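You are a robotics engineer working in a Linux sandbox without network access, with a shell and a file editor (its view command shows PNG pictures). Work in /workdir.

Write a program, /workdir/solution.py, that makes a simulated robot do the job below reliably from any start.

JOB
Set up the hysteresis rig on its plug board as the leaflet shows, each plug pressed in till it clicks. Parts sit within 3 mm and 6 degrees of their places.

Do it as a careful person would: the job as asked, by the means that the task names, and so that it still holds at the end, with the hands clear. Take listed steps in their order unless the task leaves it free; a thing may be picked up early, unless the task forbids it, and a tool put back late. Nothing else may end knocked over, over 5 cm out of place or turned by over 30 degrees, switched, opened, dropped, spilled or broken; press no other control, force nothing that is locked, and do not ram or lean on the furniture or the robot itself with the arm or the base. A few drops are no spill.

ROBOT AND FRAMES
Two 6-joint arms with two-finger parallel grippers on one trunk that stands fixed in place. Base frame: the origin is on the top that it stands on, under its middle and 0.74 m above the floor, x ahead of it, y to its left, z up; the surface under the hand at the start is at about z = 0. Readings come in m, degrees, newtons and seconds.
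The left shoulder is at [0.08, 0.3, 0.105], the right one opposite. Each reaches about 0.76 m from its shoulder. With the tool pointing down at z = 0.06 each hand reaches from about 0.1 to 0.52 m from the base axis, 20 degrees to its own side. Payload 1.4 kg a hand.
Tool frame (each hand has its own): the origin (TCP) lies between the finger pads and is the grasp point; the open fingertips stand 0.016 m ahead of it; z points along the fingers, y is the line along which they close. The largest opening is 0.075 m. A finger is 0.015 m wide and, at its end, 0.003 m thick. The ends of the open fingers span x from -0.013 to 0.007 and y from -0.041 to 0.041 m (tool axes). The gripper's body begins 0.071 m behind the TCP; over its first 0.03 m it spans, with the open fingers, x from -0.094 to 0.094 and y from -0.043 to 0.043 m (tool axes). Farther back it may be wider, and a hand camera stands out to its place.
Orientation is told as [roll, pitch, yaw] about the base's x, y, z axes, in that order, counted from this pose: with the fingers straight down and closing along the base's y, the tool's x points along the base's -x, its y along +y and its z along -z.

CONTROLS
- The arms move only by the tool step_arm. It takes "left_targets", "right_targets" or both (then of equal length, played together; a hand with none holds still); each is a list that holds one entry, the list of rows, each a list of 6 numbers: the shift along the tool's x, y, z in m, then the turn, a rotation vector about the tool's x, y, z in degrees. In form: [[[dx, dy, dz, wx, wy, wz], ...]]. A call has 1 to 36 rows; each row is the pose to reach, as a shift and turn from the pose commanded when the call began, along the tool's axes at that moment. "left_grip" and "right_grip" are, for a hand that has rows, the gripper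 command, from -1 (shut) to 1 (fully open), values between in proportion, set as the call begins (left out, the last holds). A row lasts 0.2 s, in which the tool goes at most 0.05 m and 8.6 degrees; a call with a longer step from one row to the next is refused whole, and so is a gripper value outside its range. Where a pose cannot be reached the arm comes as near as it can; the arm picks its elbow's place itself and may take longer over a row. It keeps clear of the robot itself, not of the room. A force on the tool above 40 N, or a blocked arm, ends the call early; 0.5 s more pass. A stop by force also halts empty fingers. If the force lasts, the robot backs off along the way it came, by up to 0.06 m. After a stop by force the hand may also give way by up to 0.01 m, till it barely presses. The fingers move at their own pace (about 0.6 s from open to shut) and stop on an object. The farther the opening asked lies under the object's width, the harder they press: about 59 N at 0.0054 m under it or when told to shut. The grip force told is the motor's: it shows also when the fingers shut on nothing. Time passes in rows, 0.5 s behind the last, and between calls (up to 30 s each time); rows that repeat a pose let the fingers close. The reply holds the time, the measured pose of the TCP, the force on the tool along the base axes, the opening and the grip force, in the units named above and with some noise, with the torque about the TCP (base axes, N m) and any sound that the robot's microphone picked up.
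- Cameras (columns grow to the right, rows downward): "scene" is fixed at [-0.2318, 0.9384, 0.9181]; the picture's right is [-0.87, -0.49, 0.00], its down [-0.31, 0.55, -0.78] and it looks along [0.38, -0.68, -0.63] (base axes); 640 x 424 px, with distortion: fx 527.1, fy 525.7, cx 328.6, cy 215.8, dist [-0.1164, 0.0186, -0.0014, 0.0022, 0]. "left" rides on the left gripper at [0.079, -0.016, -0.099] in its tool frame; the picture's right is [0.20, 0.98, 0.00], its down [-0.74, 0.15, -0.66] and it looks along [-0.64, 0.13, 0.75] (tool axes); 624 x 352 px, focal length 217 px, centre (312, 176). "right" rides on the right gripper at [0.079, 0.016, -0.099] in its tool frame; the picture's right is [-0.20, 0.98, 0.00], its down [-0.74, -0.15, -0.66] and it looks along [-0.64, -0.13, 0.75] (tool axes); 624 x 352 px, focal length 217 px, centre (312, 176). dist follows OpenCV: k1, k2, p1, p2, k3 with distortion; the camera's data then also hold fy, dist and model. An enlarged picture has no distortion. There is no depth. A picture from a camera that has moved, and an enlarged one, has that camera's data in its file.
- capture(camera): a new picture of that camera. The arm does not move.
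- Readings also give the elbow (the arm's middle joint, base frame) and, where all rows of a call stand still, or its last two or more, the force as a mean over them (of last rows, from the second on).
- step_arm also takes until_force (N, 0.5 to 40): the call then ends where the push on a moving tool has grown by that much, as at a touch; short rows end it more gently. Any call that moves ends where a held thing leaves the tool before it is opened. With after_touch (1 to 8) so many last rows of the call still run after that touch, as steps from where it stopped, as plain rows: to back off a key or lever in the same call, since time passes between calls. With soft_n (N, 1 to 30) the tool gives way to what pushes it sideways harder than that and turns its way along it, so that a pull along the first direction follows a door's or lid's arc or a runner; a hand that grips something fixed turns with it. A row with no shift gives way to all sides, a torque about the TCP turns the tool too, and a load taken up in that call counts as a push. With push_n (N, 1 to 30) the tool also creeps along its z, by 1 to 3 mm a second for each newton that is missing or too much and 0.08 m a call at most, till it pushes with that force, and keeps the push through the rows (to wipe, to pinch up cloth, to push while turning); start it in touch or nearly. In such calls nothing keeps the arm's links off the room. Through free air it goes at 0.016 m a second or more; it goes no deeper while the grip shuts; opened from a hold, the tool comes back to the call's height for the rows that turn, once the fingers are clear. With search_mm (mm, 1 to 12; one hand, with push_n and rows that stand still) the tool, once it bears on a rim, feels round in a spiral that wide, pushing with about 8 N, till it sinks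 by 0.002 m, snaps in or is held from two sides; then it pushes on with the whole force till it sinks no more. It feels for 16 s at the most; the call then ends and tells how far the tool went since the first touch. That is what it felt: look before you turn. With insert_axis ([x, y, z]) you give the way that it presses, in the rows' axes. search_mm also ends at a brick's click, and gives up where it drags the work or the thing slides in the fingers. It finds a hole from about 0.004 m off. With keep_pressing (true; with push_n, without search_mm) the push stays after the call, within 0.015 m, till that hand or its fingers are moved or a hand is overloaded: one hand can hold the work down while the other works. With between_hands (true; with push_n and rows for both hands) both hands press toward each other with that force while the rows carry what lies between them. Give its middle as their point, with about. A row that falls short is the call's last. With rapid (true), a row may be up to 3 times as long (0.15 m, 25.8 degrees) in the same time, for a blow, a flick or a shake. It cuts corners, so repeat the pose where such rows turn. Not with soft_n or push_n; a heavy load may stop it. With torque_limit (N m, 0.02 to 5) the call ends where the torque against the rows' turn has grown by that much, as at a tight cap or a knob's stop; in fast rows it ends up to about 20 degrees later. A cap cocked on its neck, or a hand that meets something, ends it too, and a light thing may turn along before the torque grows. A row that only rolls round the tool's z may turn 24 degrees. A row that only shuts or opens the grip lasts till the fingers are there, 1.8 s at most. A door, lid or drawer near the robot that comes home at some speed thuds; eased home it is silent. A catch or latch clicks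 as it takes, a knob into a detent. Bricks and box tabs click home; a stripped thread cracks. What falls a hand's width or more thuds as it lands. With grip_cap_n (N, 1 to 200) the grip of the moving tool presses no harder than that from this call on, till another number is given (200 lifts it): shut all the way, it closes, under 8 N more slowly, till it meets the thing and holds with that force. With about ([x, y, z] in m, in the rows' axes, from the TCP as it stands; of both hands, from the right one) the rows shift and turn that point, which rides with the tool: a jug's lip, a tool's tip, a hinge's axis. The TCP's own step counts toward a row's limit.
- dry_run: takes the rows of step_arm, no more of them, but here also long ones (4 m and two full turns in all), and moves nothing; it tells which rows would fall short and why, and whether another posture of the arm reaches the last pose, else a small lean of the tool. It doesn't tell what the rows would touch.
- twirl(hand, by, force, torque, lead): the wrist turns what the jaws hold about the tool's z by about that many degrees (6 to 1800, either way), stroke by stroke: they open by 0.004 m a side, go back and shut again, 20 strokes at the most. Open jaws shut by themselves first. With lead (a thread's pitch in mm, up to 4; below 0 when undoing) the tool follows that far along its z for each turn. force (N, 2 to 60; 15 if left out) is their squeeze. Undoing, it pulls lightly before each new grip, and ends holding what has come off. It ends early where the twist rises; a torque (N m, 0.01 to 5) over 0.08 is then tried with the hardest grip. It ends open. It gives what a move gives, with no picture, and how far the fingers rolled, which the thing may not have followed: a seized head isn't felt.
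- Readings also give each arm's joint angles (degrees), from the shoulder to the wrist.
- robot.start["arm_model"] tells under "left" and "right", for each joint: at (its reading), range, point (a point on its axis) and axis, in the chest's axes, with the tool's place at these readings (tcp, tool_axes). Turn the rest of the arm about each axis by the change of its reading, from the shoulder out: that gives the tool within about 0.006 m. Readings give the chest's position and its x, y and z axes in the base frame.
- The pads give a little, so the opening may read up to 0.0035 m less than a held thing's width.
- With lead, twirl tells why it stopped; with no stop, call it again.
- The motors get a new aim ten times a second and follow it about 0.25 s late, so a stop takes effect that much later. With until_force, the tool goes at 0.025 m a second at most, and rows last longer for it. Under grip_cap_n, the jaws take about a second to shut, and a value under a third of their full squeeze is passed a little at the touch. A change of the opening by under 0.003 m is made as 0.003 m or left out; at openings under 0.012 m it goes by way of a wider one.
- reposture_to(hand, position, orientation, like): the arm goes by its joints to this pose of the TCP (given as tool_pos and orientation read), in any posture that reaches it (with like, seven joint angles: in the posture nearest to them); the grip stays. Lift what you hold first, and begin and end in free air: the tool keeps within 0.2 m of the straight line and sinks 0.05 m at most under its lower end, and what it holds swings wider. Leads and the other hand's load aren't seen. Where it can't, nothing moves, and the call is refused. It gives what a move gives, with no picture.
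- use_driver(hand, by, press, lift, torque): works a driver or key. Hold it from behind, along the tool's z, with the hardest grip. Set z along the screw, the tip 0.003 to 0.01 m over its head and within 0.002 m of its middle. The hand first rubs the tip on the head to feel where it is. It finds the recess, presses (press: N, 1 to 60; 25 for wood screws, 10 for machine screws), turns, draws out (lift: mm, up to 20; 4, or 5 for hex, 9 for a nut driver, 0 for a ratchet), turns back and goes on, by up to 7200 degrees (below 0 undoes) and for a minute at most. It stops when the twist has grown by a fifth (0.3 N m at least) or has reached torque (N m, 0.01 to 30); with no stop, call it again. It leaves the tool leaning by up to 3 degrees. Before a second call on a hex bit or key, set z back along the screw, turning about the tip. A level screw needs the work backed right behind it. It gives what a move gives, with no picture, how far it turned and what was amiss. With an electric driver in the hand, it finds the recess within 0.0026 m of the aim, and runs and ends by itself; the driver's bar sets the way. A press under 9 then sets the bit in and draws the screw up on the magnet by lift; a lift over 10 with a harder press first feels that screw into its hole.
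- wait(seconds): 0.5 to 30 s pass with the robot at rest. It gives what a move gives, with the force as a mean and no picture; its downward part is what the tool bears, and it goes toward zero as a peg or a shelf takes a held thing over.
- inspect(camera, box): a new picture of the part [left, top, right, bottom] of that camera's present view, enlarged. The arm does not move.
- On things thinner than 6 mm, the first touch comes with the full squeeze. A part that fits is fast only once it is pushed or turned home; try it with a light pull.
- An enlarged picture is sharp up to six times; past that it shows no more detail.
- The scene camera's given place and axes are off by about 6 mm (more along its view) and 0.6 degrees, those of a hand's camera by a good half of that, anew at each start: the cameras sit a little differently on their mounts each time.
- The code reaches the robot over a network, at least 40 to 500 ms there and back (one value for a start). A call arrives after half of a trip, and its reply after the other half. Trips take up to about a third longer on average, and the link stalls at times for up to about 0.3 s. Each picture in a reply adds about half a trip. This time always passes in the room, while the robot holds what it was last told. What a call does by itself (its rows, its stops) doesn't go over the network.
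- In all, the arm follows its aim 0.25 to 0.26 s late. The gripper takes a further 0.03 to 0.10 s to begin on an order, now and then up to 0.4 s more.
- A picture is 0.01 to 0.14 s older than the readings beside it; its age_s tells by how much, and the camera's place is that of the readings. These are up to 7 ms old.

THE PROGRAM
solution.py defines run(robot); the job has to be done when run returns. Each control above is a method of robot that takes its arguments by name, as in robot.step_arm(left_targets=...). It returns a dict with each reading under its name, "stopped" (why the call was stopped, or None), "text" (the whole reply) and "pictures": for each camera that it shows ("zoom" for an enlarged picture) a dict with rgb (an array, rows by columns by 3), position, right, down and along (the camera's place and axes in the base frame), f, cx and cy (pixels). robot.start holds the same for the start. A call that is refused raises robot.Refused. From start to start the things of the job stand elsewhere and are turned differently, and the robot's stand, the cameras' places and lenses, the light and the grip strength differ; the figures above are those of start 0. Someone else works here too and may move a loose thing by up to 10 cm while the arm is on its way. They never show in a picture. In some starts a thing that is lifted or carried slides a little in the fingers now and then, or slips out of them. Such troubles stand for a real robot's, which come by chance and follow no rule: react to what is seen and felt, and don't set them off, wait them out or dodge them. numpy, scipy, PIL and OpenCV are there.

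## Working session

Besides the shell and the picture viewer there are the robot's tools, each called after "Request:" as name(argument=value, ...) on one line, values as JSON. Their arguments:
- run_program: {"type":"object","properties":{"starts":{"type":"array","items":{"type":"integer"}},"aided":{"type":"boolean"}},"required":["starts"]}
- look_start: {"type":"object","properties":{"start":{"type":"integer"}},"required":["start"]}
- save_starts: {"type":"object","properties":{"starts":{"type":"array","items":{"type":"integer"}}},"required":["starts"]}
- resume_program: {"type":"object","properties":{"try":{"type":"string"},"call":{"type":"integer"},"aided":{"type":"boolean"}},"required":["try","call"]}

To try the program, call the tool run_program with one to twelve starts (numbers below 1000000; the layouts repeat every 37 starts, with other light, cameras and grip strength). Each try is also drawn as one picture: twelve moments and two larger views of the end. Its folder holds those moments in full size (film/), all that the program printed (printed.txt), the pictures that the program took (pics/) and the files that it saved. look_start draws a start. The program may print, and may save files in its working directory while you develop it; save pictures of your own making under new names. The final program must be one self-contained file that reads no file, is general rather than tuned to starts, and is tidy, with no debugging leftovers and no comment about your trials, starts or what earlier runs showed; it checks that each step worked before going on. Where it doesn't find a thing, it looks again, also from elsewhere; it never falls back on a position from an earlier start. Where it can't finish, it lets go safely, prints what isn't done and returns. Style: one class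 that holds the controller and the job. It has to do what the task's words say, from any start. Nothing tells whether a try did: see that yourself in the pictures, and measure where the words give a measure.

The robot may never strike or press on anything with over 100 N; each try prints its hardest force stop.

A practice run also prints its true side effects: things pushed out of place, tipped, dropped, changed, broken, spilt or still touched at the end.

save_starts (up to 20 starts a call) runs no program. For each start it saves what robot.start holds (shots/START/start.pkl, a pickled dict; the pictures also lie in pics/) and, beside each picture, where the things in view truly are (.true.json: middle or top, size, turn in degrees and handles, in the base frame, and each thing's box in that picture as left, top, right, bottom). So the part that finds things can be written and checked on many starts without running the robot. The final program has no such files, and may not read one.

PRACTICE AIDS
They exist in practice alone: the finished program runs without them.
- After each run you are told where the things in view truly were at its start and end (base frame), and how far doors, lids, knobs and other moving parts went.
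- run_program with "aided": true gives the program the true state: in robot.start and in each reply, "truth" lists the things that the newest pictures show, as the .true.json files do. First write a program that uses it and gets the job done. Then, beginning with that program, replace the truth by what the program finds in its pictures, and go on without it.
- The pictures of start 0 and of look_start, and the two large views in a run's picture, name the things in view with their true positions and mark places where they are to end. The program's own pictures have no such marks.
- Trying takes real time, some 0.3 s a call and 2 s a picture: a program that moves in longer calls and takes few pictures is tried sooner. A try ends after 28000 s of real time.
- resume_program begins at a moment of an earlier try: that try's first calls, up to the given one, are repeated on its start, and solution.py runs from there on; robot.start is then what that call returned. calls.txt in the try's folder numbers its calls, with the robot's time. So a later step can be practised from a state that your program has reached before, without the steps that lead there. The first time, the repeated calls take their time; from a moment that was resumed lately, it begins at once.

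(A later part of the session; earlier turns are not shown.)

```bash
cd /workdir; cat src/f_plan.py
```

```text
# ---------------------------------------------------------------- free room

MAP_LOW, MAP_CELL, MAP_SIZE = np.array([-0.3, -1.0]), MM, (1200, 2000)


def surface(solids, spacing):
    """Points on the surfaces of convex solids, about so far apart."""
    points = []
    for solid in solids:
        for triangle in solid.corners[ConvexHull(solid.corners).simplices]:
            count = int(np.linalg.norm(triangle - np.roll(triangle, 1, 0), axis=1).max() / spacing * 2) + 1
            points += [np.array([i, j, count - i - j]) @ triangle / count for i in range(count + 1) for j in range(count + 1 - i)]
    points = np.array(points)
    kept = list(np.unique(np.concatenate([s.corners for s in solids]).round(5), axis=0))
    distance = np.linalg.norm(points[:, None] - kept, axis=2).min(1)
    while distance.max() > spacing * 0.75:
        kept.append(points[distance.argmax()])
        distance = np.minimum(distance, np.linalg.norm(points - kept[-1], axis=1))
    return np.array(kept)


FINGER_POINTS = np.r_[surface(FINGERS[1][:1], 8 * MM), surface(FINGERS[1][1:], 20 * MM)]
BODY_POINTS = {hand: np.r_[surface(PALM[:1], 30 * MM), surface(PALM[1:], 45 * MM), surface(CAMERA[hand] + STALK[hand], 22 * MM)]
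               for hand in HANDS}
LINK_SOLIDS = {1: cuboid(-38, 38, -42, 42, -40, 300), 2: cuboid(-85, 32, -36, 36, -30, 280), 3: cuboid(-97, 35, -36, 36, 10, 105)}
LINK_POINTS = {link: surface([solid], 60 * MM) for link, solid in LINK_SOLIDS.items()}
BODY_ZONES = np.array([[(60, 300, 0), (52, 130, 48)], [(62, 300, 0), (48, 48, 158)], [(-25, 0, 0), (72, 62, 900)]]) * MM


def gripper_points(hand, width):
    finger = FINGER_POINTS + (0, width / 2, 0)
    return np.r_[finger, finger * (1, -1, 1), BODY_POINTS[hand]]


def arm_solids(arm, joints, width):
    links = true_links(arm, joints)
    return (sum((placed([solid], links[link]) for link, solid in LINK_SOLIDS.items()), [])
            + placed(gripper_solids(width) + CAMERA[arm.hand] + STALK[arm.hand], links[-1]))


def height_map(solids):
    """The height of the tallest solid over each cell of the table."""
    heights = np.zeros(MAP_SIZE, np.float32)
    for solid in sorted(solids, key=lambda solid: solid.corners[:, 2].max()):
        cells = ((solid.corners[:, :2] - MAP_LOW) / MAP_CELL * 16)[:, ::-1].round().astype(np.int32)
        cv2.fillConvexPoly(heights, cv2.convexHull(cells), float(solid.corners[:, 2].max()), shift=4)
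    return heights


def widened(heights, margin):
    size = 2 * round(margin / MAP_CELL) + 1
    return cv2.dilate(heights, np.ones((size, size), np.uint8)) + margin


def heights_at(heights, points):
    cells = np.clip((points[..., :2] - MAP_LOW) / MAP_CELL + 0.5, 0, np.array(MAP_SIZE) - 1).astype(np.int32)
    return heights[cells[..., 0], cells[..., 1]]


def headroom(heights, points):
    """How far the points lie above the map, at the least, for each set of points."""
    return (points[..., 2] - heights_at(heights, points)).min(-1)


def leaflet_solids(pose):
    """The leaning leaflet as a flight of steps, with the room behind it."""
    steps = [cuboid(-215, 215, y, y + 10.2, -6, 1) for y in np.arange(-153, 153, 10.2)]
    return placed(steps + [cuboid(-215, 215, 150, 153, -130, 0)], pose)


def cloth_heights(colours, solids):
    """Mounds over the large coloured patches that no known thing explains."""
    cells = FLOOR_PLAN.size // 2
    share = colours.shares[:cells, [LABEL[name] for name in ("blue", "yellow", "red", "green")]].max(1)
    covered = ((share > 0.5) & (clearance(colours.points[:cells], solids) > 0.012)).reshape(FLOOR_PLAN.shape[:2]).astype(np.uint8)
    covered = cv2.morphologyEx(cv2.morphologyEx(covered, cv2.MORPH_CLOSE, np.ones((3, 3))), cv2.MORPH_OPEN, np.ones((7, 7)))
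    covered = cv2.dilate(covered, cv2.getStructuringElement(cv2.MORPH_ELLIPSE, (11, 11)))
    inside = cv2.distanceTransform(covered, cv2.DIST_L2, 3) * CELL
    corner = (FLOOR_PLAN[0, 0] - MAP_LOW) / MAP_CELL
    scale = np.array([[CELL / MAP_CELL, 0, corner[1]], [0, CELL / MAP_CELL, corner[0]]])
    return cv2.warpAffine(np.minimum(6 * inside, np.minimum(0.045 + 0.5 * inside, 0.09)), scale, MAP_SIZE[::-1])


def off_itself(hand, joints, tool_points):
    """For each row of joint angles: does the robot, going by its readings, take the hand to be clear of its body?"""
    links = link_poses(hand, joints)
    points = carry(links[-1], tool_points[::2])
    meets = (abs(carry(inverse(links[1]), points) - (0, 0, 0.13)) < (0.041, 0.041, 0.175)).all(2)
    for middle, half in BODY_ZONES:
        meets |= (abs(points * (1, SIDE[hand], 1) - middle) < half).all(2)
    return ~meets.any(1)


def arm_is_clear(heights, arm, joints, tool_points):
    """For each row of joint angles: is the arm, with these points of the tool's frame, above the map and off itself?"""
    links = true_links(arm, joints)
    clear = ((headroom(heights, carry(links[-1], tool_points)) > 0) & (headroom(heights, carry(links[3], LINK_POINTS[3])) > 0)
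             & (headroom(heights, carry(links[2], LINK_POINTS[2])) > 0))
    near = clear & (links[-1][:, 0, 3] < 0.33)
    clear[near] = off_itself(arm.hand, joints[near], tool_points)
    return clear


def route(near_map, far_map, arm, start, goal, tool_points, rng):
    """Joint waypoints to the goal that keep well above the map, and just above it close to both ends; or None."""
    ends = true_tool(arm, np.array([start, goal]))

    def free(a, b):
        joints = np.linspace(a, b, int(abs(b - a).max()) + 3)[1:]
        probes = carry(true_tool(arm, joints), tool_points[::40])
        close = np.linalg.norm(probes[:, None] - carry(ends, tool_points[::40]), axis=3).max(2).min(1) < 0.055
        return all(arm_is_clear(heights, arm, joints[rows], tool_points).all()
                   for heights, rows in ((near_map, close), (far_map, ~close)) if rows.any())

    def length(*joints):
        return sum(np.linalg.norm((b - a) * (1, 1.5, 1, 0.6, 0.5, 0.3)) for a, b in zip(joints, joints[1:]))

    if free(start, goal):
        return [goal]
    exits = joints_for(arm, np.concatenate([np.r_[shift(z=rise) @ ends, ends @ shift(z=-rise)] for rise in (0.03, 0.05, 0.08)]))
    for spread in (2, 7, 20):
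        vias = start + rng.uniform(-0.3, 1.3, (70, 1)).clip(0, 1) * (goal - start) + rng.normal(0, spread, (70, 6))
        vias[:, 1:3] -= rng.uniform(0, 15 + spread, (70, 1)) * (1, 0.3)
        vias = np.r_[exits, vias.clip(JOINT_LOW + 4, JOINT_HIGH - 4)]
        vias = vias[joint_room(vias) > 3]
        vias = vias[arm_is_clear(far_map, arm, vias, tool_points)]
        firsts, lasts = [via for via in vias if free(start, via)], [via for via in vias if free(via, goal)]
        for a, b in sorted(itertools.product(firsts, lasts), key=lambda pair: length(start, *pair, goal))[:150]:
            if free(a, b):
                return [a, b, goal]
    return None


def viewpoints(far_map, arm, mount, point, solids, tool_points, rng):
    """Joint angles at which the hand's camera has a near and free view of the point, with the camera's places."""
    count = 1500
    aimed = turn(2, rng.uniform(0, 360, count)) @ turn(0, rng.uniform(125, 175, count)) @ turn(2, rng.uniform(0, 360, count))
    eyes = point - aimed[:, :3, 2] * rng.uniform(0.15, 0.26, (count, 1))
    cameras = aimed @ turn(0, -20)
    cameras[:, :3, 3] = eyes
    joints = joints_for(arm, cameras @ inverse(mount))
    keep = (joint_room(joints) > 5) & ~hidden(point, eyes, [s for s in solids if clearance(point[None], [s])[0] > 0])
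    keep[keep] = arm_is_clear(far_map, arm, joints[keep], tool_points)
    return joints[keep], eyes[keep]


# ---------------------------------------------------------------- grasps and transfers

FINGER_GAPS = (7 * MM, 4.5 * MM, 2.5 * MM)
BACK_OFF, PLUG_TOP = 0.045, 0.028
ENTRY = {"core": 12 * MM, "yoke": 7 * MM, **dict.fromkeys(COILS, 50 * MM), **dict.fromkeys(SOCKETS, 14 * MM)}
# The ways up, as places in UPRIGHTS, in which a part may be set down; those that serve most often come twice.
RESTS = {"core": (0, 0, 4, 5), "yoke": (0,), **dict.fromkeys(COILS, (0, 0, 0, 2, 3, 4, 5)),
         **dict.fromkeys(SOCKETS, (2, 2, 3, 3, 4, 5))}
# A grip is the axis along which the fingers close, the point that they close on, the width, the room that the open
# fingers have to leave, and the spots of the pad (x, z, cost) that may lie on that point.
PLUG_PADS = [(0, 6.5, 0), (0, 10, 0.15), (0, 13.5, 0.45)]
GRIPS = {"link": [(0, (0, 0, 14.5), 18, 3, PLUG_PADS), (1, (0, 0, 14.5), 36, 3, PLUG_PADS)]
         + [(2, (x, 0, 14), 28, 0.4, [(0, 16, 1), (7, 16, 1.3), (-5, 16, 1.3)]) for x in (-2.8, 2.8)],
         "red": [(axis, (0, 0, 8), 43, 3, [(0, 4, 0), (0, 10, 0.3)]) for axis in (0, 1)],
         "core": [(axis, (0, 0, z), 20, 3, [(0, 9, cost), (0, 13, cost + 0.3)]) for axis, z, cost in ((1, 13, 0), (2, 10, 0.5))]
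         + [(axis, (x, 0, 53), 20, 3, [(0, 5, 0.6), (0, 9, 0.7), (0, 13, 0.9)]) for axis in (0, 1) for x in (-34, 34)],
         "yoke": [(axis, (0, 0, z), 20, 3, [(0, 6, cost), (0, 10, cost + 0.2)]) for axis, z, cost in ((1, 11, 0), (2, 10, 0.5))]}


def grasps_of(kind):
    """The tool's poses in the part's frame in which the hand fits round it, with their widths and costs."""
    shape, rows = SHAPES[kind], []
    for axis, point, width, room, pads in GRIPS[kind]:
        closing = (turn(2, -90), np.eye(4), turn(0, 90))[axis]
        opening = width * MM + 2 * FINGER_GAPS[1]
        points, solids = np.concatenate([gripper_points(hand, opening) for hand in HANDS]), gripper_solids(opening)
        for (x, z, cost), angle, flip in itertools.product(pads, np.arange(0, 360, 7.5), (0, 180)):
            tool = shift(*np.array(point) * MM) @ closing @ turn(1, angle) @ turn(2, flip) @ shift(-x * MM, 0, -z * MM)
            gaps = np.r_[clearance(carry(tool, points), shape.solids), clearance(carry(inverse(tool), shape.skin), solids)]
            if gaps.min() > room * MM:
                rows.append((tool, width * MM, cost))
    return Record(outline=shape.outline, **dict(zip(("tool", "width", "cost"), map(np.array, zip(*rows)))))


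def pokes():
    """The tool's poses in a plug's frame in which the shut fingertips bear on the middle of its top."""
    leaning = [turn(1, 180 + lean) @ shift(-np.interp(lean, (-5, 5), (7, -5)) * MM, 0, -0.016)
               for lean in np.arange(-45, 46, 7.5)]
    tools = np.array([shift(z=PLUG_TOP) @ turn(2, yaw) @ tool for yaw in range(0, 360, 15) for tool in leaning])
    return Record(outline=SHAPES["link"].outline, tool=tools, width=np.zeros(len(tools)), cost=3 * (1 + tools[:, 2, 2]))


GRASPS = {kind: grasps_of(kind) for kind in GRIPS}
GRASPS.update(dict.fromkeys(SOCKETS, GRASPS["link"]), blue=GRASPS["red"])
POKES = pokes()
DRAGS = [turn(2, way) @ shift(x=length) @ turn(2, -way) for way in range(0, 360, 30) for length in (0.02, 0.04)]


def handling_costs(maps, arm, grasps, poses, lifts, gap, strict):
    """What it costs to take up or set down a part in each pose with each grasp; infinite where it cannot be done."""
    least_room, least_downward = (3.5, 0.49) if strict else (1.5, 0.38)
    costs = np.full((len(poses), len(grasps.tool)), np.inf)
    downward = -poses[:, 2, :3] @ grasps.tool[:, :3, 2].T
    for width in np.unique(grasps.width):
        i, j = np.nonzero((downward > least_downward) & (grasps.width == width))
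        tools = poses[i] @ grasps.tool[j]
        points = gripper_points(arm.hand, width + 2 * gap)
        keep = headroom(maps.tight, carry(tools, points[::9])) > 0
        keep[keep] = joint_room(backward(arm.hand, inverse(arm.stand) @ tools[keep]) - arm.offset) > least_room
        i, j, tools = i[keep], j[keep], tools[keep]
        lifted = tools.copy()
        lifted[:, 2, 3] += lifts[i]
        joints = joints_for(arm, np.array([tools, lifted, tools @ shift(z=-BACK_OFF)]))
        room = joint_room(joints).min(0)
        keep = (room > least_room) & (abs(joints - joints[0]).max((0, 2)) < 45)
        for stage in (0, 2):
            keep[keep] = arm_is_clear(maps.tight, arm, joints[stage, keep], points)
        i, j, tools, room = i[keep], j[keep], tools[keep], room[keep]
        body = carry(tools, points)
        near_sight, far_sight = (carry(tools, np.linspace((0, 0, 0.008), CAMERA_PLACE[arm.hand] - (0, 0, back), 14)[1:])
                                 for back in (0, 0.035))
        ground = carry(poses[i], grasps.outline)[..., 2].min(1)
        hindrances = ((0.35, maps.roomy, body), (0.35, maps.wide, body),
                      (1, maps.exact, near_sight), (3, maps.tight, far_sight), (3, maps.cloth, far_sight))
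        costs[i, j] = (1 + grasps.cost[j] + (1 - downward[i, j]) + 0.06 * np.maximum(12 - room, 0)
                       + np.interp(-headroom(maps.cloth, body), (0, 0.001, 0.06), (0, 1.5, 15))
                       + 2 * (near_sight[:, -1, 2] < ground + 8 * MM)
                       + sum(cost * (headroom(heights, probes) < 0) for cost, heights, probes in hindrances))
    return costs


def camera_dip(poses, grasps):
    """The sine of the angle at which the hand's camera looks down on a part in each pose, for each grasp."""
    return -poses[:, 2, :3] @ (grasps.tool[:, :3, :3] @ (-0.58, 0, 0.81)).T


def resting_places(kind, centre, count, rng):
    """Random poses in which the part would rest on the table: near the centre or between the arms."""
    shape, rests = SHAPES[kind], UPRIGHTS[list(RESTS[kind])]
    near, between = rng.normal(centre[:2], 0.13, (count, 2)), rng.normal((0.28, 0), 0.1, (count, 2))
    points = np.where(rng.random((count, 1)) < 0.5, near, between)
    poses = turn(2, rng.uniform(0, 360, count)) @ rests[rng.integers(0, len(rests), count)] @ shift(*-shape.middle)
    poses[:, :2, 3] += points
    return poses[(abs(points - (0.3, 0)) < (0.17, 0.5)).all(1)]


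def on_free_ground(kind, heights, poses):
    """Those of the poses that have flat, free ground under and round them, set down on it."""
    shape = SHAPES[kind]
    low, high = shape.outline.min(0) - 8 * MM, shape.outline.max(0) + 8 * MM
    around = low + np.mgrid[0:1:7j, 0:1:7j, 0:1:7j].reshape(3, -1).T * (high - low)
    poses = np.array([pose for pose in poses if np.ptp(heights_at(heights, carry(pose, around))) < 0.1 * MM]).reshape(-1, 4, 4)
    ground = heights_at(heights, carry(poses, shape.middle[None]))[:, 0]
    poses[:, 2, 3] += ground - carry(poses, shape.outline)[..., 2].min(1)
    return list(poses[np.isin((ground / MM).round(), (0, TRAY_TOP, BOARD_TOP))])


def costs_to_go(costs, places):
    """The least cost of the transfers to a goal: once a part has come to each place, and once it is held in each grasp."""
    extra = np.array([place.extra for place in places])
    arrived = np.where([place.goal is not None for place in places], 0, np.inf)
    for _ in range(4):
        arrived = np.minimum(arrived, extra + (costs + (costs + arrived[:, None]).min(0)).min(1))
    return arrived, (costs + arrived[:, None]).min(0)


# ---------------------------------------------------------------- feeling for a seat

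GIVE = np.array([0.16, 0.16, 0.16, 4.5, 4.5, 4.5])  # How far each joint yields, in degrees for a newton metre.
FLEX = 0.17 * MM  # How far the links bend for a newton, unseen by the readings.
# A close fit is a corner of the mating faces, 1 if the part is the peg or -1 if it is the hole, and its two tilts.
FITS = {"core": ((44, 10, 0), 1, (2, 8)), "yoke": ((44, 10, -7), -1, (2, 8)), **dict.fromkeys(COILS, ((10, 10, -20), -1, (7, 7)))}
# A stage is that corner's shift towards its two walls and above the rim, the share left of each tilt, and two pushes.
STAGES = np.array([(-5, -5, 7, 1, 1, 0, 0), (-5, -5, -5, 1, 1, 0, 0), (3, -5, -5, 1, 1, 5, 0), (2, -5, -5.5, 0, 1, 4, 0),
                   (0, 3, -6, 0, 1, 0, 5), (0, 2, -7, 0, 0, 0, 4)])


def pushing(hand, joints, force):
    """The joint angles to send for the tool to push with this force while it stands at these."""
    levers = (forward(hand, joints + 0.01 * np.eye(6)) - forward(hand, joints))[:, :3, 3] / (0.01 * DEG)
    return np.clip(joints + GIVE * (levers @ force), np.minimum(joints, JOINT_LOW), np.maximum(joints, JOINT_HIGH))


def tipped_way(arm, kind, seat, grasp, signs):
    """The joint angles, stage by stage, that tip one corner of a part into its seat, slide it home and right it."""
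    corner, inward, tilts = FITS[kind]
    corner, rows = np.array(corner) * (*signs, 1) * MM, []
    for stage in STAGES:
        along, across = tilts * stage[3:5] * signs
        pose = (seat @ shift(*corner + np.r_[inward * stage[:2] * signs, stage[2]] * MM) @ shift(z=ENTRY[kind])
                @ turn(0, -across) @ turn(1, along) @ shift(*-corner))
        rows.append(pushing(arm.hand, joints_for(arm, pose @ grasp), seat[:3, :2] @ (inward * stage[5:] * signs)))
    return np.array(rows)


def between_pads(grasp, planned):
    """The grasp as the shut fingers make it: it differs from the planned one only within the plane of the pads."""
    return planned @ pose_of(twist_of(inverse(planned) @ grasp) * (1, 0, 1, 0, 1, 0))


def offset_of(pose):
    """The sideways part of a small displacement: x and y in millimetres, yaw in degrees."""
    return twist_of(pose)[[0, 1, 5]] / (MM, MM, DEG)


def misfit(offsets):
    """How far these offsets take the worse pin of a plug off its hole, counted in what the hole catches."""
    return np.hypot(abs(offsets[..., 0]) + 9.5 * DEG * abs(offsets[..., 2]), offsets[..., 1]) / 1.4


def likeliest_socket(closing, misses, rng):
    """The offset at which a plug should go in, given those at which it did not; it is surest along the fingers' closing."""
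    guesses = rng.standard_t(4, (3000, 3)) * (0.45, 1.1, 0.3) @ turn(2, np.arctan2(closing[1], closing[0]) / DEG)[:3, :3].T
    weights = np.ones(len(guesses))
    for miss in misses:
        weights *= 1 - 0.85 / (1 + misfit(guesses - miss) ** 8)
    trials = np.r_[np.zeros((1, 3)), guesses[rng.choice(len(guesses), 200, p=weights / weights.sum())]]
    return trials[(np.exp(-0.6 * misfit(trials[:, None] - guesses) ** 2) @ weights).argmax()]
```

```bash
cd /workdir; sed -n 1,330p src/g_rig.py
```

```text
# ---------------------------------------------------------------- the robot at work

# Joint angles of the right arm; the left arm mirrors them.
PARK = (-40, -15, 105, 80, 0, 0)
SURVEY = [(-35, -9, 93, 80, -17, 7), (-7, -16, 95, 77, 14, 78), (2, 13, 80, 74, 36, 99), (42, -8, 102, 79, 20, 107),
          (52, -13, 100, 77, -5, -32), (30, -31, 128, 25, 44, -93), (49, 1, 86, 79, 11, -87), (-37, 5, 88, 82, -45, -83),
          (0, 8, 107, 80, -39, -34)]
SURVEY_CHANGE = (5, 0, 0, 0, 0, 8)  # Each further survey looks from somewhat other places.
MIRROR = {"right": np.ones(6), "left": np.array([-1, 1, 1, 1, -1, -1])}
PLAY = np.array([0.6, 0, 0, 0.5, 1, 1.2])
WIDEST, LOOKING = 0.075, 0.019
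BLOCKED = 3.6 * MM  # A lag beyond what the joints' friction makes.
PROUD = 2.4 * MM  # How high a plug stands in its socket before it clicks.
CORE_SEAT = shift(0, CRADLE_Y * MM, BOARD_TOP * MM)
# The leaflet's steps: the parts of each and their places on the board.
STEPS = [[(kind, shift(x * MM, y * MM, BOARD_TOP * MM)) for kind in kinds for x, y in SOCKETS[kind]]
         for kinds in (("link",), ("white", "yellow", "orange", "green"))]
STEPS += [[("core", CORE_SEAT)], *([(kind, CORE_SEAT @ shift(x * MM, 0, 0.04))] for kind, x in COILS.items()),
          [("yoke", CORE_SEAT @ shift(z=0.07))]]
NAMES = {"link": "link plug", "white": "fuse plug", "yellow": "yellow resistor plug", "orange": "orange resistor plug",
         "green": "capacitor plug", "core": "ferrite core", "red": "red coil", "blue": "blue coil", "yoke": "ferrite yoke"}
MOST_TROUBLES, MOST_TRANSFERS, MOST_DABS, MOST_TIPS = 14, 80, 12, 6


class HysteresisRig:
    """The controller of both arms and the job. Whatever goes wrong raises an error and leads to a new survey."""

    def __init__(self, robot):
        self.robot, self.rng = robot, np.random.default_rng(0)
        self.held, self.way_out, self.stations, self.shunned, self.clicked = None, {}, {}, [], False
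        self.lens = {hand: robot.start["pictures"][hand] for hand in HANDS}
        self.read, self.joints, self.width, self.mounts, self.zero = {}, {}, {}, {}, dict.fromkeys(HANDS, 0)
        self.note(robot.start)
        for hand in HANDS:
            # The tool's readings lie a steady bit beside the cameras' places, and are brought in line with them.
            self.mounts[hand] = inverse(self.read[hand]) @ self.camera_pose(self.lens[hand])
            self.zero[hand] = self.read[hand][:3, :3] @ (self.mounts[hand][:3, 3] - CAMERA_PLACE[hand])
            self.mounts[hand][:3, 3] = CAMERA_PLACE[hand]
        self.note(robot.start)
        self.aim, self.aim_known = dict(self.read), dict.fromkeys(HANDS, True)
        self.errors = np.zeros(ERROR_COUNT)
        self.arms = {hand: arm_errors(self.errors, hand) for hand in HANDS}
        self.cast, self.slabs, self.parts, self.cloth = {}, {}, [], np.zeros(MAP_SIZE, np.float32)
        self.steps = [[Record(kind=kind, pose=pose, part=None, home=False) for kind, pose in step] for step in STEPS]

    # ------------------------------------------------------------ moving

    def note(self, reply):
        self.reply = reply
        self.clicked |= "snap" in reply["text"]
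        for hand in HANDS:
            pose = shift(*np.array(reply[hand + "_tool_pos"]) + self.zero[hand])
            pose[:3, :3] = Rotation.from_euler("xyz", reply[hand + "_orientation"], degrees=True).as_matrix() @ DOWN[:3, :3]
            self.read[hand], self.joints[hand], self.width[hand] = pose, backward(hand, pose), reply[hand + "_grip_width"]

    def tool(self, hand):
        return true_tool(self.arms[hand], self.joints[hand])

    def lag(self, hand):
        """How far the tool is above the pose that it was sent to: it grows as the tool presses on something."""
        return self.read[hand][2, 3] - self.aim[hand][2, 3]

    def play(self, hand, rows, touching=False, **options):
        """Sends the arm through rows of joint angles and keeps track of the pose that it was last sent to."""
        if joint_room(np.array(rows)).min() < -1:
            raise RuntimeError("a pose is out of reach")
        poses = forward(hand, np.array(rows))
        for first in range(0, len(poses), 36):
            steps = [twist_of(inverse(self.aim[hand]) @ pose) / (1, 1, 1, DEG, DEG, DEG) for pose in poses[first:first + 36]]
            self.note(self.robot.step_arm(**{hand + "_targets": [np.array(steps).tolist()]}, **options))
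            self.aim[hand] = poses[first:first + 36][-1]
            self.trace_move(hand, len(steps), touching, options)  #D
            miss = twist_of(inverse(self.aim[hand]) @ self.read[hand])
            allowed = np.inf if touching or not self.aim_known[hand] else 0.015
            if self.reply["stopped"] or np.linalg.norm(miss[:3]) > (4 * MM if "out of reach" in self.reply["text"] else allowed):
                self.aim[hand], self.aim_known[hand] = self.read[hand], False
                raise RuntimeError(self.reply["stopped"] or "the arm fell short")
        if not touching:
            self.aim[hand] = self.aim[hand] @ pose_of(miss * (0.3 if self.aim_known[hand] else 1))
            self.aim_known[hand] = True

    def follow(self, hand, waypoints, pace=0.04, **options):
        """Moves through joint waypoints, slowly at both ends."""
        waypoints = [backward(hand, self.aim[hand]), *waypoints]
        if not np.isfinite(waypoints).all():
            raise RuntimeError("a pose is out of reach")
        dense = np.concatenate([np.linspace(a, b, 25) for a, b in zip(waypoints, waypoints[1:])])
        poses = forward(hand, dense)
        way = np.r_[0, np.cumsum([max(distance, angle * 0.005) + 1e-7 for distance, angle in map(apart, poses, poses[1:])])]
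        speed = np.minimum(min(pace, 0.038), 0.008 + 0.5 * np.minimum(way, way[-1] - way))
        clock = np.r_[0, np.cumsum(np.diff(way) / np.maximum(speed[1:], speed[:-1]))]
        ticks = np.linspace(0, clock[-1], int(clock[-1]) + 2)[1:]
        rows = np.stack([np.interp(ticks, clock, column) for column in dense.T], 1)
        self.play(hand, [*rows, rows[-1]], **options)

    def line(self, hand, tool, pace=0.02, **options):
        """Moves the tool straight to a pose."""
        start = true_tool(self.arms[hand], backward(hand, self.aim[hand]))
        twist = twist_of(inverse(start) @ tool)
        tools = np.array([start @ pose_of(twist * share) for share in (0.25, 0.5, 0.75, 1)])
        self.follow(hand, joints_for(self.arms[hand], tools), pace, **options)

    def ease_to(self, hand, tool, touching=False):
        """Comes down to a pose with every joint turning one way, so that its play always lies on the same side."""
        joints, above = joints_for(self.arms[hand], np.array([tool, shift(z=6 * MM) @ tool]))
        start = above + np.where(above - joints > -0.1, PLAY, -PLAY)
        now = backward(hand, self.aim[hand])
        lead = np.linspace(now, start, 2 + int(np.nan_to_num(abs(start - now)).max() / 3.5))[1:]
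        self.play(hand, [*lead, start, (start + joints) / 2, joints, joints], touching)

    def bear(self, hand, tool, force):
        """Bears down at a pose with about so many newtons; every joint is sent ahead by what it will yield."""
        joints = joints_for(self.arms[hand], shift(z=-force * FLEX) @ tool)
        self.follow(hand, [pushing(hand, joints, np.array([0, 0, -force]))], 0.006, touching=True)

    def set_fingers(self, hand, opening, touching=True):
        self.play(hand, [backward(hand, self.aim[hand])], touching, **self.grip(hand, opening))

    @staticmethod
    def grip(hand, opening):
        return {hand + "_grip": float(np.clip(2 * opening / WIDEST - 1, -1, 1))}

    def heights(self, without=None, more=()):
        """The height map of everything that is known to stand on the table."""
        slabs = {name: pose for name, pose in self.slabs.items() if name != "leaflet"}
        leaflet = leaflet_solids(self.slabs["leaflet"]) if "leaflet" in self.slabs else []
        return height_map([*FIXTURES, *leaflet, *solids_of(slabs, self.standing(without)), *more])

    def standing(self, without=None):
        return [part for part in self.parts if part is not without and not (self.held and part is self.held.part)]

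    def holds(self, hand):
        return self.held is not None and self.held.hand == hand

    def tool_points(self, hand, opening):
        """Points on the gripper and on what it holds."""
        if self.holds(hand):
            load = carry(inverse(self.held.grasp), SHAPES[self.held.part.kind].outline)
            return np.r_[gripper_points(hand, self.width[hand]), load]
        return gripper_points(hand, opening)

    def travel(self, hand, joints, opening=LOOKING):
        """Goes round or over everything to these joint angles; the other arm is parked first."""
        other = OTHER[hand]
        if not np.allclose(joints, PARK * MIRROR[hand]):
            self.park(other)
        heights = self.heights(more=arm_solids(self.arms[other], self.joints[other], self.width[other]))
        near_map, points = widened(heights, MM) - 2 * MM, self.tool_points(hand, opening)
        for margin, cloth in ((0.02, self.cloth), (0.008, 0.5 * self.cloth), (0.005, 0)):
            far_map = widened(np.maximum(heights, cloth), margin)
            path = route(near_map, far_map, self.arms[hand], self.joints[hand], joints, points, self.rng)
            if path:
                return self.follow(hand, path, 2 * margin, **({} if self.holds(hand) else self.grip(hand, opening)))
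        raise RuntimeError("there is no free way")

    def park(self, hand):
        if abs(self.joints[hand] - PARK * MIRROR[hand]).max() > 4:
            self.travel(hand, PARK * MIRROR[hand])

    def leave(self, hand):
        """Takes the hand out of a tight place by the way that was kept free for it."""
        if hand in self.way_out:
            self.line(hand, self.way_out.pop(hand))

    # ------------------------------------------------------------ looking

    @staticmethod
    def camera_pose(picture):
        u, _, v = np.linalg.svd(np.c_[picture["right"], picture["down"], picture["along"]])
        pose = shift(*picture["position"])
        pose[:3, :3] = u @ v
        return pose

    def mount(self, hand):
        return self.mounts[hand] @ self.arms[hand].mount

    def picture(self, hand, box=None):
        """A view from the hand's camera, enlarged to the box if one is given."""
        reply = self.robot.inspect(camera=hand, box=box) if box else self.robot.capture(camera=hand)
        picture = reply["pictures"]["zoom" if box else hand]
        self.clicked |= "snap" in reply["text"]
        self.read[hand] = self.camera_pose(picture) @ inverse(self.mounts[hand])
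        self.joints[hand] = backward(hand, self.read[hand])
        view = Record(hand=hand, joints=self.joints[hand], rgb=picture["rgb"], f=picture["f"], whole=not box,
                      centre=np.array([picture["cx"], picture["cy"]]) - 0.5, carried=gripper_solids(self.width[hand]),
                      image=cv2.GaussianBlur(picture["rgb"], (0, 0), 0.6), blurred=cv2.GaussianBlur(picture["rgb"], (0, 0), 1.8))
        self.set_pose(view)
        self.trace_view(view)  #D
        return view

    def set_pose(self, view):
        tool = true_tool(self.arms[view.hand], view.joints)
        view.pose, view.obstacles = tool @ self.mount(view.hand), placed(view.carried, tool)

    def prepare(self, view, margin):
        """Labels the view's colours, leaving out the hand."""
        view.labels = labelled(view.rgb, self.cast[view.hand])
        paint(view, view.obstacles, margin)
        view.pale = np.where(view.labels == LABEL["dark"], labelled(view.rgb, self.cast[view.hand], 2), view.labels)
        return view

    def look(self, hand, point, size):
        """An enlarged view that takes in so many metres round the point."""
        lens = self.lens[hand]
        whole = np.array(lens["rgb"].shape[1::-1])
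        x, y, z = carry(inverse(self.tool(hand) @ self.mount(hand)), point[None])[0]
        extent = whole * np.clip(size * lens["f"] / z / whole[1], 1 / 6, 1)
        corner = np.clip(np.array([x, y]) / z * lens["f"] + (lens["cx"], lens["cy"]) - extent / 2, 0, whole - extent)
        return self.prepare(self.picture(hand, np.r_[corner, corner + extent].round().astype(int).tolist()), MM)

    def with_load(self, view):
        """The view with what the hand holds counted as a part of the hand."""
        if self.holds(view.hand):
            view.carried = view.carried + placed(SHAPES[self.held.part.kind].solids, inverse(self.held.grasp))
            self.set_pose(view)
        return view

    def look_around(self, point, count, size=0.14):
        """Near views of a point from different sides."""
        far_map, solids = widened(np.maximum(self.heights(), self.cloth), 0.025), solids_of(self.slabs, self.standing())
        choices = {hand: viewpoints(far_map, self.arms[hand], self.mount(hand), point, solids,
                                    self.tool_points(hand, LOOKING), self.rng) for hand in HANDS}
        hand = max(HANDS, key=lambda hand: len(choices[hand][0]))
        joints, eyes = choices[hand]
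        views = []
        for index in spread_out(eyes, min(count, len(eyes))) if len(eyes) else ():
            self.travel(hand, joints[index])
            views.append(self.prepare(self.with_load(self.look(hand, point, size)), 3 * MM))
        return views

    def survey(self):
        """Looks over the whole table with both hands, and learns from it where everything is, the hands included."""
        views = []
        for hand in HANDS:
            self.park(hand)
        for hand in HANDS:
            width, height = self.lens[hand]["rgb"].shape[1::-1]
            poses, heights = SURVEY * MIRROR[hand], widened(self.heights(), 0.012)
            if hand in self.cast:
                poses = poses + self.rng.uniform(-1, 1, poses.shape) * SURVEY_CHANGE
            for joints in poses[arm_is_clear(heights, self.arms[hand], poses, self.tool_points(hand, LOOKING))]:
                self.travel(hand, joints)
                boxes = [0, 0, width // 2, height // 2], [width // 2, 0, width, height // 2], None
                views += [self.with_load(self.picture(hand, box)) for box in boxes]
            if hand not in self.cast:
                self.cast[hand] = colour_cast([view for view in views if view.hand == hand])
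        self.locate_slabs([self.prepare(view, 3 * MM) for view in views])
        self.locate_parts(views)

    def locate_slabs(self, views):
        """Finds the board, the block, the tray and the leaflet, and the arms' errors from how they show."""
        wholes = [view for view in views if view.whole]

        def sightings(name, pose, reaches, prior):
            result = []
            for group in (views[first:first + 3] for first in range(0, len(views), 3)):
                found = fit(group if reaches[0] < 10 else group[2:], SHAPES[name], pose, prior, reaches)
                if found.count > 50 and found.score > 0.4:
                    information = loosened(found.information * found.score ** 4, stiffness(0.6, 0.12)) + np.eye(6)
                    result.append(Record(hand=group[0].hand, name=name, joints=group[0].joints,
                                         seen=inverse(group[0].pose) @ found.pose, root=np.linalg.cholesky(information).T,
                                         weight=(found.score - 0.4) * found.count))
            return result

        def learn(slabs, seen):
            if len(seen) < 3:
                raise RuntimeError("the plug board does not show")
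            self.errors, slabs, _ = calibrate(self.errors, slabs, seen, self.mounts)
            self.arms = {hand: arm_errors(self.errors, hand) for hand in HANDS}
            for view in views:
                self.set_pose(view)
            return slabs

        def guesses(name, planes, yaws, least):
            found = slab_guesses(wholes, name, planes, yaws)
            if len(found) < least:
                raise RuntimeError(f"the {name} does not show")
            return found

        boards, trials = guesses("board", [shift(z=BOARD_TOP * MM)], range(0, 180, 6), 1)[:3], []
        for nudge, guess, way in itertools.product(NUDGES, boards, (0, 180)):
            pose = guess @ shift(*nudge) @ turn(2, way)
            seen = sightings("board", pose, (25, 15, 8, 4, 2, 1), stiffness(20, 4))
            trials.append((sum(sighting.weight for sighting in seen), pose, seen))
            if trials[-1][0] > 600:
                break
        _, board, seen = max(trials, key=lambda trial: trial[0])
        slabs = learn({"board": board}, seen)
        slabs = learn(slabs, sightings("board", slabs["board"], (12, 7, 4, 2, 1), stiffness(10, 2)))
        woods = sorted(guesses("block", [shift(z=0.014)], range(0, 180, 4), 2)[:2], key=lambda pose: pose[1, 3])
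        slabs.update(block=shift(z=0.006) @ woods[0], tray=shift(z=0.006) @ woods[1])
        for reaches, prior in (((12, 7, 4, 2, 1), stiffness(8, 1.5)), ((5, 3, 2, 1), stiffness(4, 0.7))):
            slabs = learn(slabs, sum((sightings(name, pose, reaches, prior) for name, pose in slabs.items()), []))
        leaning = [shift(x=x) @ turn(2, -90) @ turn(0, 60) @ shift(y=0.1525) for x in np.arange(0.38, 0.6, 0.015)]
        fits = [fit(wholes, SHAPES["leaflet"], pose, stiffness(20, 2), (20, 12, 6, 3, 2))
                for pose in guesses("leaflet", leaning, [0], 1)[:8]]
        slabs["leaflet"] = max(fits, key=lambda found: found.score).pose
        for name, pose in slabs.items():
            self.move_slab(name, pose)

    def move_slab(self, name, pose):
        """Notes a slab's new place; what is seated in it goes along."""
        for part in self.parts:
            if part.on == name:
                part.pose = pose @ inverse(self.slabs[name]) @ part.pose
        self.slabs[name] = pose

    def goals(self):
        return [goal for step in self.steps for goal in step]

    def locate_parts(self, views):
        """Finds the parts that are not yet in place; if one is doubtful or missing, it looks again from elsewhere."""
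        self.check_goals(views)
        known = [goal.part for goal in self.goals() if goal.part]
        former = [part for part in self.standing() if all(part is not other for other in known)]
        if self.held:
            self.held.part.pose = shift(z=1)
            known.append(self.held.part)
        for looks_left in (2, 1, 0):
            colours = colour_map(views, self.slabs, known)
            found = find_parts(views, colours, self.slabs, known, former, self.rng)
            for part in found:
                part.pose = part.pose if part.on else settled(part.kind, part.pose, self.slabs)
            self.parts = known + found
            self.cloth = cloth_heights(colours, solids_of(self.slabs, self.parts))
            self.trace_parts()  #D
            known = known + [part for part in found if part.merit > SURE]
            former = [part for part in found if part.merit <= SURE]
            missing = [kind for kind, count in PART_COUNTS.items() if sum(part.kind == kind for part in self.parts) < count]
            if not (former or missing) or not looks_left:
```

```bash
cd /workdir; sed -n 330,610p src/g_rig.py
```

```text
            if not (former or missing) or not looks_left:
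                break
            points = [middle_of(part) for part in former]
            points += [spot for kind in missing for spot in spots(colours, kind, solids_of(self.slabs, self.parts))[:2]]
            for point in points[:4]:
                views = views + self.look_around(point, 3)
            for point in self.rng.choice(colours.points, 2, p=colours.unseen) if missing else ():
                views = views + self.look_around(point, 2, 0.3)
        for part in self.loose_parts():
            self.claim(part)

    def loose_parts(self):
        return [part for part in self.standing() if all(part is not goal.part for goal in self.goals())]

    def ways_round(self, goal):
        """The poses in which a part meets this goal."""
        return self.slabs["board"] @ goal.pose @ turn(2, np.arange(0, 360, 90 if goal.kind in COILS else 180))

    def claim(self, part):
        """Notes that a part is in its place if it is; a plug is home only once it has clicked."""
        plug = part.kind in SOCKETS
        for goal in self.goals():
            for pose in self.ways_round(goal) if goal.kind == part.kind and not goal.part else ():
                miss = inverse(pose) @ part.pose
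                distance, angle = apart(shift(z=np.clip(miss[2, 3], 0, 0.012 * plug)), miss)
                if distance < 2.5 * MM and angle < 5:
                    goal.part, goal.home, part.on = part, not plug, "board"

    def check_goals(self, views):
        """Takes back every goal whose part these views plainly do not show in its place."""
        for goal in self.goals():
            if goal.part:
                obstacles = solids_of(self.slabs, self.standing(goal.part))
                share, count = colour_share(views, SHAPES[goal.kind], goal.part.pose, obstacles)
                self.trace("check", goal.kind, share=share, count=count)  #D
                if count > 12 and share < 0.3:
                    goal.part.on, goal.part, goal.home = None, None, False

    def sight_slab(self, view, name):
        """Where this view shows the board or the block; its noted place follows by half."""
        others = {other: pose for other, pose in self.slabs.items() if other != name}
        obstacles = solids_of(others, self.standing()) + self.load_solids(view.hand)
        pose = self.slabs[name]
        frame = shift(*self.tool(view.hand)[:2, 3], pose[2, 3])
        found = refit(view, SHAPES[name], pose, frame, (4, 4, 1.5), (0.5, 0.5, 1.2), obstacles, self.rng)
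        self.trace_fit(view, name, pose, found, obstacles)  #D
        if found.score < 0.3 and found.count > 15:
            raise RuntimeError(f"the {name} is not where it was")
        step = twist_of(inverse(frame) @ found.pose @ inverse(pose) @ frame) * (0.5, 0.5, 0, 0, 0, 0.5)
        self.move_slab(name, frame @ pose_of(step) @ inverse(frame) @ pose)
        return found.pose

    def load_solids(self, hand):
        return placed(SHAPES[self.held.part.kind].solids, self.tool(hand) @ inverse(self.held.grasp)) if self.holds(hand) else []

    def sight(self, hand, part, again=False):
        """Where the hand, standing close before it, sees a part; how deep it lies follows from what bears it."""
        shape, level = SHAPES[part.kind], abs(part.pose[2, :3]).max() > 0.9999
        view = self.look(hand, middle_of(part), 0.12 if part.on or part.kind not in SOCKETS else 0.09)
        change, spread = np.eye(4), ((2.5, 2.5, 0.6), (0.3, 0.3, 4)) if level else ((2.5, 2.5, 1.5), (2, 2, 4))
        if again:
            spread = np.minimum(spread[0], 1.3), np.minimum(spread[1], 2)
        if part.on:
            change = self.sight_slab(view, part.on) @ inverse(self.slabs[part.on])
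            spread = (0.3, 0.3, 0.4 if part.on == "block" else 3), (0.3, 0.3, 1)
        obstacles = placed(solids_of(self.slabs, self.standing(part)), change)
        frame = change @ shift(*part.pose[:3, 3] if part.on else middle_of(part))
        found = refit(view, shape, change @ part.pose, frame, *spread, obstacles, self.rng)
        self.trace_fit(view, part.kind, change @ part.pose, found, obstacles)  #D
        if found.count > 10 and found.score < (0.2 if again or found.share > 0.6 else 0.3):
            raise RuntimeError(f"the {NAMES[part.kind]} is not where it was")
        part.pose = settled(part.kind, found.pose, self.slabs) if level and not part.on else inverse(change) @ found.pose
        return found.pose

    def sight_held(self, view):
        """Measures how the part lies in the fingers: it keeps its distance from the camera, or has slid downwards."""
        held, tool = self.held, self.tool(view.hand)
        shape, pose = SHAPES[held.part.kind], tool @ inverse(between_pads(held.grasp, held.planned))
        sight = carry(inverse(held.grasp), shape.middle[None])[0] - self.mount(view.hand)[:3, 3]
        kept, slid = (refit(view, shape, pose, tool @ turn(1, np.arctan2(axis[0], axis[2]) / DEG), *spread, [], self.rng)
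                      for axis, *spread in ((sight, (1, 0.5, 0.25), (0.3, 0.4, 0.3)), (tool[2], (0.5, 0.5, 5), (0.3, 1.5, 0.3))))
        moved = np.linalg.norm(carry(slid.pose - pose, shape.middle[None]))
        found = slid if slid.merit > kept.merit + 0.12 and moved > 2 * MM else kept
        self.trace_fit(view, held.part.kind, pose, found, [], f"held({slid.merit - kept.merit:.2f})")  #D
        if found.score < 0.15:
            raise RuntimeError(f"the {NAMES[held.part.kind]} does not show in the fingers")
        held.grasp = inverse(found.pose) @ tool
        distance, angle = apart(pose, found.pose)
        if distance > 9 * MM or angle > 10:
            raise RuntimeError(f"the {NAMES[held.part.kind]} has slid in the fingers")

    def look_at_held(self):
        hand, shape = self.held.hand, SHAPES[self.held.part.kind]
        middle = carry(self.tool(hand) @ inverse(self.held.grasp), shape.middle[None])[0]
        self.sight_held(self.look(hand, middle, 0.05 + 2 * shape.half.max()))

    # ------------------------------------------------------------ planning

    def places_for(self, part, goal, maps, count):
        """The goal in every way round, and so many places where the part could be set down on its way."""
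        places = [Record(pose=pose, on="board", goal=goal, extra=0) for pose in (self.ways_round(goal) if goal else ())]
        if count and goal and part.kind in SOCKETS:
            places += [Record(pose=seat @ turn(2, way), on=name, goal=None, extra=1)
                       for name, seat in plug_seats(self.slabs) for way in (0, 180)
                       if name == "block" and all(apart(seat, other.pose)[0] > 0.03 for other in self.standing(part))]
        if count:
            centre = self.tool(self.held.hand)[:3, 3] if self.held else middle_of(part)
            trials = [*self.stations.get(part.kind, []), *resting_places(part.kind, centre, 6 * count, self.rng)]
            places += [Record(pose=pose, on=None, goal=None, extra=0.5 + (pose[2, 3] > BOARD_TOP * MM and part.kind in SOCKETS))
                       for pose in on_free_ground(part.kind, np.maximum(maps.exact, maps.cloth), trials)[:count + 200]]
        return places

    def place_costs(self, maps, hand, kind, grasps, places, gap=FINGER_GAPS[1], strict=True):
        """The cost of each place with each grasp; sockets have to be in the camera's view, and failures are shunned.

        Plans are strict about limits, so that they still hold when the part lies a little differently in the fingers.
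        """
        poses, seated = np.array([place.pose for place in places]), np.array([place.on is not None for place in places])
        lifts = np.where(seated, ENTRY[kind] + 0.018, 0.03)
        costs = np.concatenate([handling_costs(maps, self.arms[hand], grasps, poses[i:i + 50], lifts[i:i + 50], gap, strict)
                                for i in range(0, len(poses), 50)])
        dip = camera_dip(poses, grasps)
        seeing = np.where(dip > (0.33 if strict else 0.28), 5 * np.maximum(0.62 - dip, 0), np.inf)
        costs += np.where(seated[:, None], seeing, 2.5 * np.maximum(0.45 - dip, 0))
        for failed in (tool for own, tool in self.shunned if own == hand):
            for i in np.flatnonzero(np.linalg.norm(poses[:, :3, 3] - failed[:3, 3], axis=1) < 0.09):
                tools = inverse(failed) @ poses[i] @ grasps.tool
                alike = (np.linalg.norm(tools[:, :3, 3], axis=1) < 0.02) & (np.trace(tools[:, :3, :3], axis1=1, axis2=2) > 2.85)
                costs[i] += 2 * alike
        return costs

    def maps(self, part):
        """Height maps of everything but this part, with more and more room kept round the things."""
        exact = self.heights(part)
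        return Record(exact=exact, tight=widened(exact, MM), roomy=widened(exact, 3 * MM), wide=widened(exact, 6 * MM),
                      cloth=self.cloth)

    def plan(self, part, goal, count):
        """The cheapest chain of transfers that takes a part to its goal: its cost and its first grasp."""
        maps, grasps = self.maps(part), GRASPS[part.kind]
        if not self.held:
            roomy, tight = (np.hstack([self.place_costs(maps, hand, part.kind, grasps, [part], gap)[0] for hand in HANDS])
                            for gap in FINGER_GAPS[1:])
            if tight.min() == roomy.min() == np.inf:
                return Record(cost=np.inf)
        places = self.places_for(part, goal, maps, count)
        costs = np.hstack([self.place_costs(maps, hand, part.kind, grasps, places) for hand in HANDS])
        arrived, holding = costs_to_go(costs, places)
        plan = Record(part=part, goal=goal, places=places, arrived=arrived, maps=maps)
        if self.held:
            plan.cost = self.best_place(plan)[0]
            return plan
        totals = np.minimum(roomy, tight + 0.7) + holding
        hand, index = divmod(totals.argmin(), len(grasps.tool))
        plan.next = places[(costs[:, totals.argmin()] + arrived).argmin()]
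        plan.cost, plan.hand, plan.grasp, plan.width = totals.min(), HANDS[hand], grasps.tool[index], grasps.width[index]
        return plan

    def best_place(self, plan):
        """The cheapest of the plan's places for the part as it lies in the fingers, and its cost."""
        held = self.held
        grasp = Record(outline=SHAPES[held.part.kind].outline, tool=held.grasp[None], width=np.array([held.width]),
                       cost=np.zeros(1))
        lowered = Record(**{**vars(plan.maps), "tight": plan.maps.tight - 1.5 * MM})
        roomy, tight = (self.place_costs(maps, held.hand, held.part.kind, grasp, plan.places, gap, False)[:, 0]
                        for maps, gap in zip((plan.maps, lowered), FINGER_GAPS[1:]))
        totals = np.minimum(roomy, tight + 0.7) + plan.arrived
        totals[[held.doubted and place.on is not None for place in plan.places]] = np.inf
        return totals.min(), plan.places[totals.argmin()]

    def best_plan(self, goals):
        """A plan for one of these goals, or None; those farthest from the plug block's arm come first."""
        for goal in sorted(goals, key=lambda goal: -np.linalg.norm((self.slabs["board"] @ goal.pose)[:3, 3] - arm_root("right"))):
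            parts = [part for part in ([self.held.part] if self.held else self.loose_parts()) if part.kind == goal.kind]
            best = Record(cost=np.inf)
            for count, good_enough in ((0, 5), (400, 10), (1600, np.inf)):
                best = min([best] + [self.plan(part, goal, count) for part in parts], key=lambda plan: plan.cost)
                if best.cost < good_enough:
                    useful = [place.pose for place, cost in zip(best.places, best.arrived) if not place.on and cost < best.cost]
                    self.stations = {goal.kind: useful[-200:]}
                    return best
        return None

    def finger_gap(self, heights, hand, tool, width):
        """The widest gap beside a part that the fingers have room for."""
        gaps = [gap for gap in FINGER_GAPS if headroom(heights, carry(tool, gripper_points(hand, width + 2 * gap))) > 0]
        return max(gaps, default=FINGER_GAPS[-1])

    # ------------------------------------------------------------ handling

    def pick(self, plan):
        """Takes the part up; returns False if it lies so differently that a new plan is needed."""
        hand, part, grasp = plan.hand, plan.part, plan.grasp
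        planned = part.pose @ grasp
        gap = self.finger_gap(plan.maps.roomy, hand, planned, plan.width)
        gap = max(gap, min(self.finger_gap(plan.maps.tight, hand, planned, plan.width), FINGER_GAPS[1]))
        self.trace("pick", part.kind, hand=hand, cost=plan.cost, tool=planned, width=plan.width, gap=gap, on=part.on)  #D
        self.shunned.append((hand, planned))
        self.travel(hand, joints_for(self.arms[hand], planned @ shift(z=-BACK_OFF)), plan.width + 2 * gap)
        tool = self.sight(hand, part) @ grasp
        distance, angle = apart(planned, tool)
        if distance > 8 * MM or angle > 12:
            self.shunned.pop()
            return False
        self.way_out[hand] = tool @ shift(z=-BACK_OFF)
        self.line(hand, tool @ shift(z=-0.026))
        tool = self.sight(hand, part, again=True) @ grasp
        self.line(hand, tool @ shift(z=-0.022))
        self.line(hand, tool, 0.008, touching=True)
        if np.linalg.norm(self.read[hand][:3, 3] - self.aim[hand][:3, 3]) > 5 * MM:
            raise RuntimeError(f"the fingers do not get round the {NAMES[part.kind]}")
        measured = between_pads(inverse(self.sight(hand, part, again=True)) @ self.tool(hand), grasp)
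        self.set_fingers(hand, 0)
        if abs(self.width[hand] + MM - plan.width) > 3.5 * MM:
            self.set_fingers(hand, min(plan.width, self.width[hand] + 0.02) + 2 * gap)
            raise RuntimeError(f"the fingers do not shut squarely on the {NAMES[part.kind]}")
        self.held = Record(hand=hand, part=part, grasp=measured, planned=grasp, width=plan.width, origin=tool,
                           troubles=0, doubted=False)
        self.way_out[hand], part.on = shift(z=ENTRY[part.kind] + 0.018 if part.on else 0.03) @ tool, None
        self.leave(hand)
        self.look_at_held()
        self.shunned.pop()
        return True

    def bring(self, pose, pace=0.02, **options):
        """Moves the held part straight to a pose."""
        self.line(self.held.hand, pose @ self.held.grasp, pace, **options)

    def release(self, pose, heights):
        """Lets the part go where it is and draws the hand back."""
        held = self.held
        tool = pose @ held.grasp
        self.set_fingers(held.hand, held.width + 2 * self.finger_gap(heights, held.hand, self.tool(held.hand), held.width))
        self.held, self.way_out[held.hand] = None, tool @ shift(z=-BACK_OFF)
        self.leave(held.hand)

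    def set_down(self, place, heights):
        """Sets the held part down on flat ground."""
        hand, part, pose = self.held.hand, self.held.part, place.pose
        self.travel(hand, joints_for(self.arms[hand], shift(z=0.03) @ pose @ self.held.grasp))
        self.look_at_held()
        self.way_out[hand] = shift(z=0.03) @ pose @ self.held.grasp
        self.bring(shift(z=6 * MM) @ pose)
        for depth in (1.5 * MM, 3.5 * MM):
            self.bring(shift(z=-depth) @ pose, 0.004, touching=True)
            if self.lag(hand) > MM:
                break
        if self.lag(hand) > 6.5 * MM:
            raise RuntimeError(f"something is in the way of the {NAMES[part.kind]}")
        pose = shift(z=self.lag(hand) - depth) @ pose
        self.bring(pose, touching=True)
        part.pose = place.pose
        self.release(pose, heights)

    def sight_target(self, place, seat):
        """Where the hand sees the held part's seat; the part is measured in the same view."""
        hand, kind = self.held.hand, self.held.part.kind
        point = (self.slabs[place.on] @ seat @ shift(z=ENTRY[kind] / 2))[:3, 3]
        view = self.look(hand, point, 0.11 if kind in SOCKETS else 0.16)
        self.sight_held(view)
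        slab = self.sight_slab(view, place.on)
        if kind in SOCKETS or kind == "core":
            return slab @ seat
        core = next(part for part in self.parts if part.kind == "core")
        change = slab @ inverse(self.slabs["board"])
        obstacles = placed(solids_of(self.slabs, self.standing(core)), change) + self.load_solids(hand)
        pose = slab @ CORE_SEAT
        found = refit(view, SHAPES["core"], pose, pose, (0.6, 0.6, 0.2), (0.5, 0.15, 0.6), obstacles, self.rng)
        self.trace_fit(view, "core", slab @ CORE_SEAT, found, obstacles)  #D
        return (found.pose @ inverse(CORE_SEAT) if found.score > 0.4 else slab) @ seat

    def line_up(self, place, seat):
        """Hovers with the part just over its seat till two looks agree; returns the seat as the hand sees it."""
        hand, hover = self.held.hand, shift(z=ENTRY[self.held.part.kind] + 5 * MM)
        target = self.sight_target(place, seat)
        for _ in range(4):
            before = target @ self.held.grasp
            self.ease_to(hand, target @ hover @ self.held.grasp)
            target = self.sight_target(place, seat)
            distance, angle = apart(before, target @ self.held.grasp)
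            self.trace("line up", distance=distance / MM, angle=angle)  #D
```

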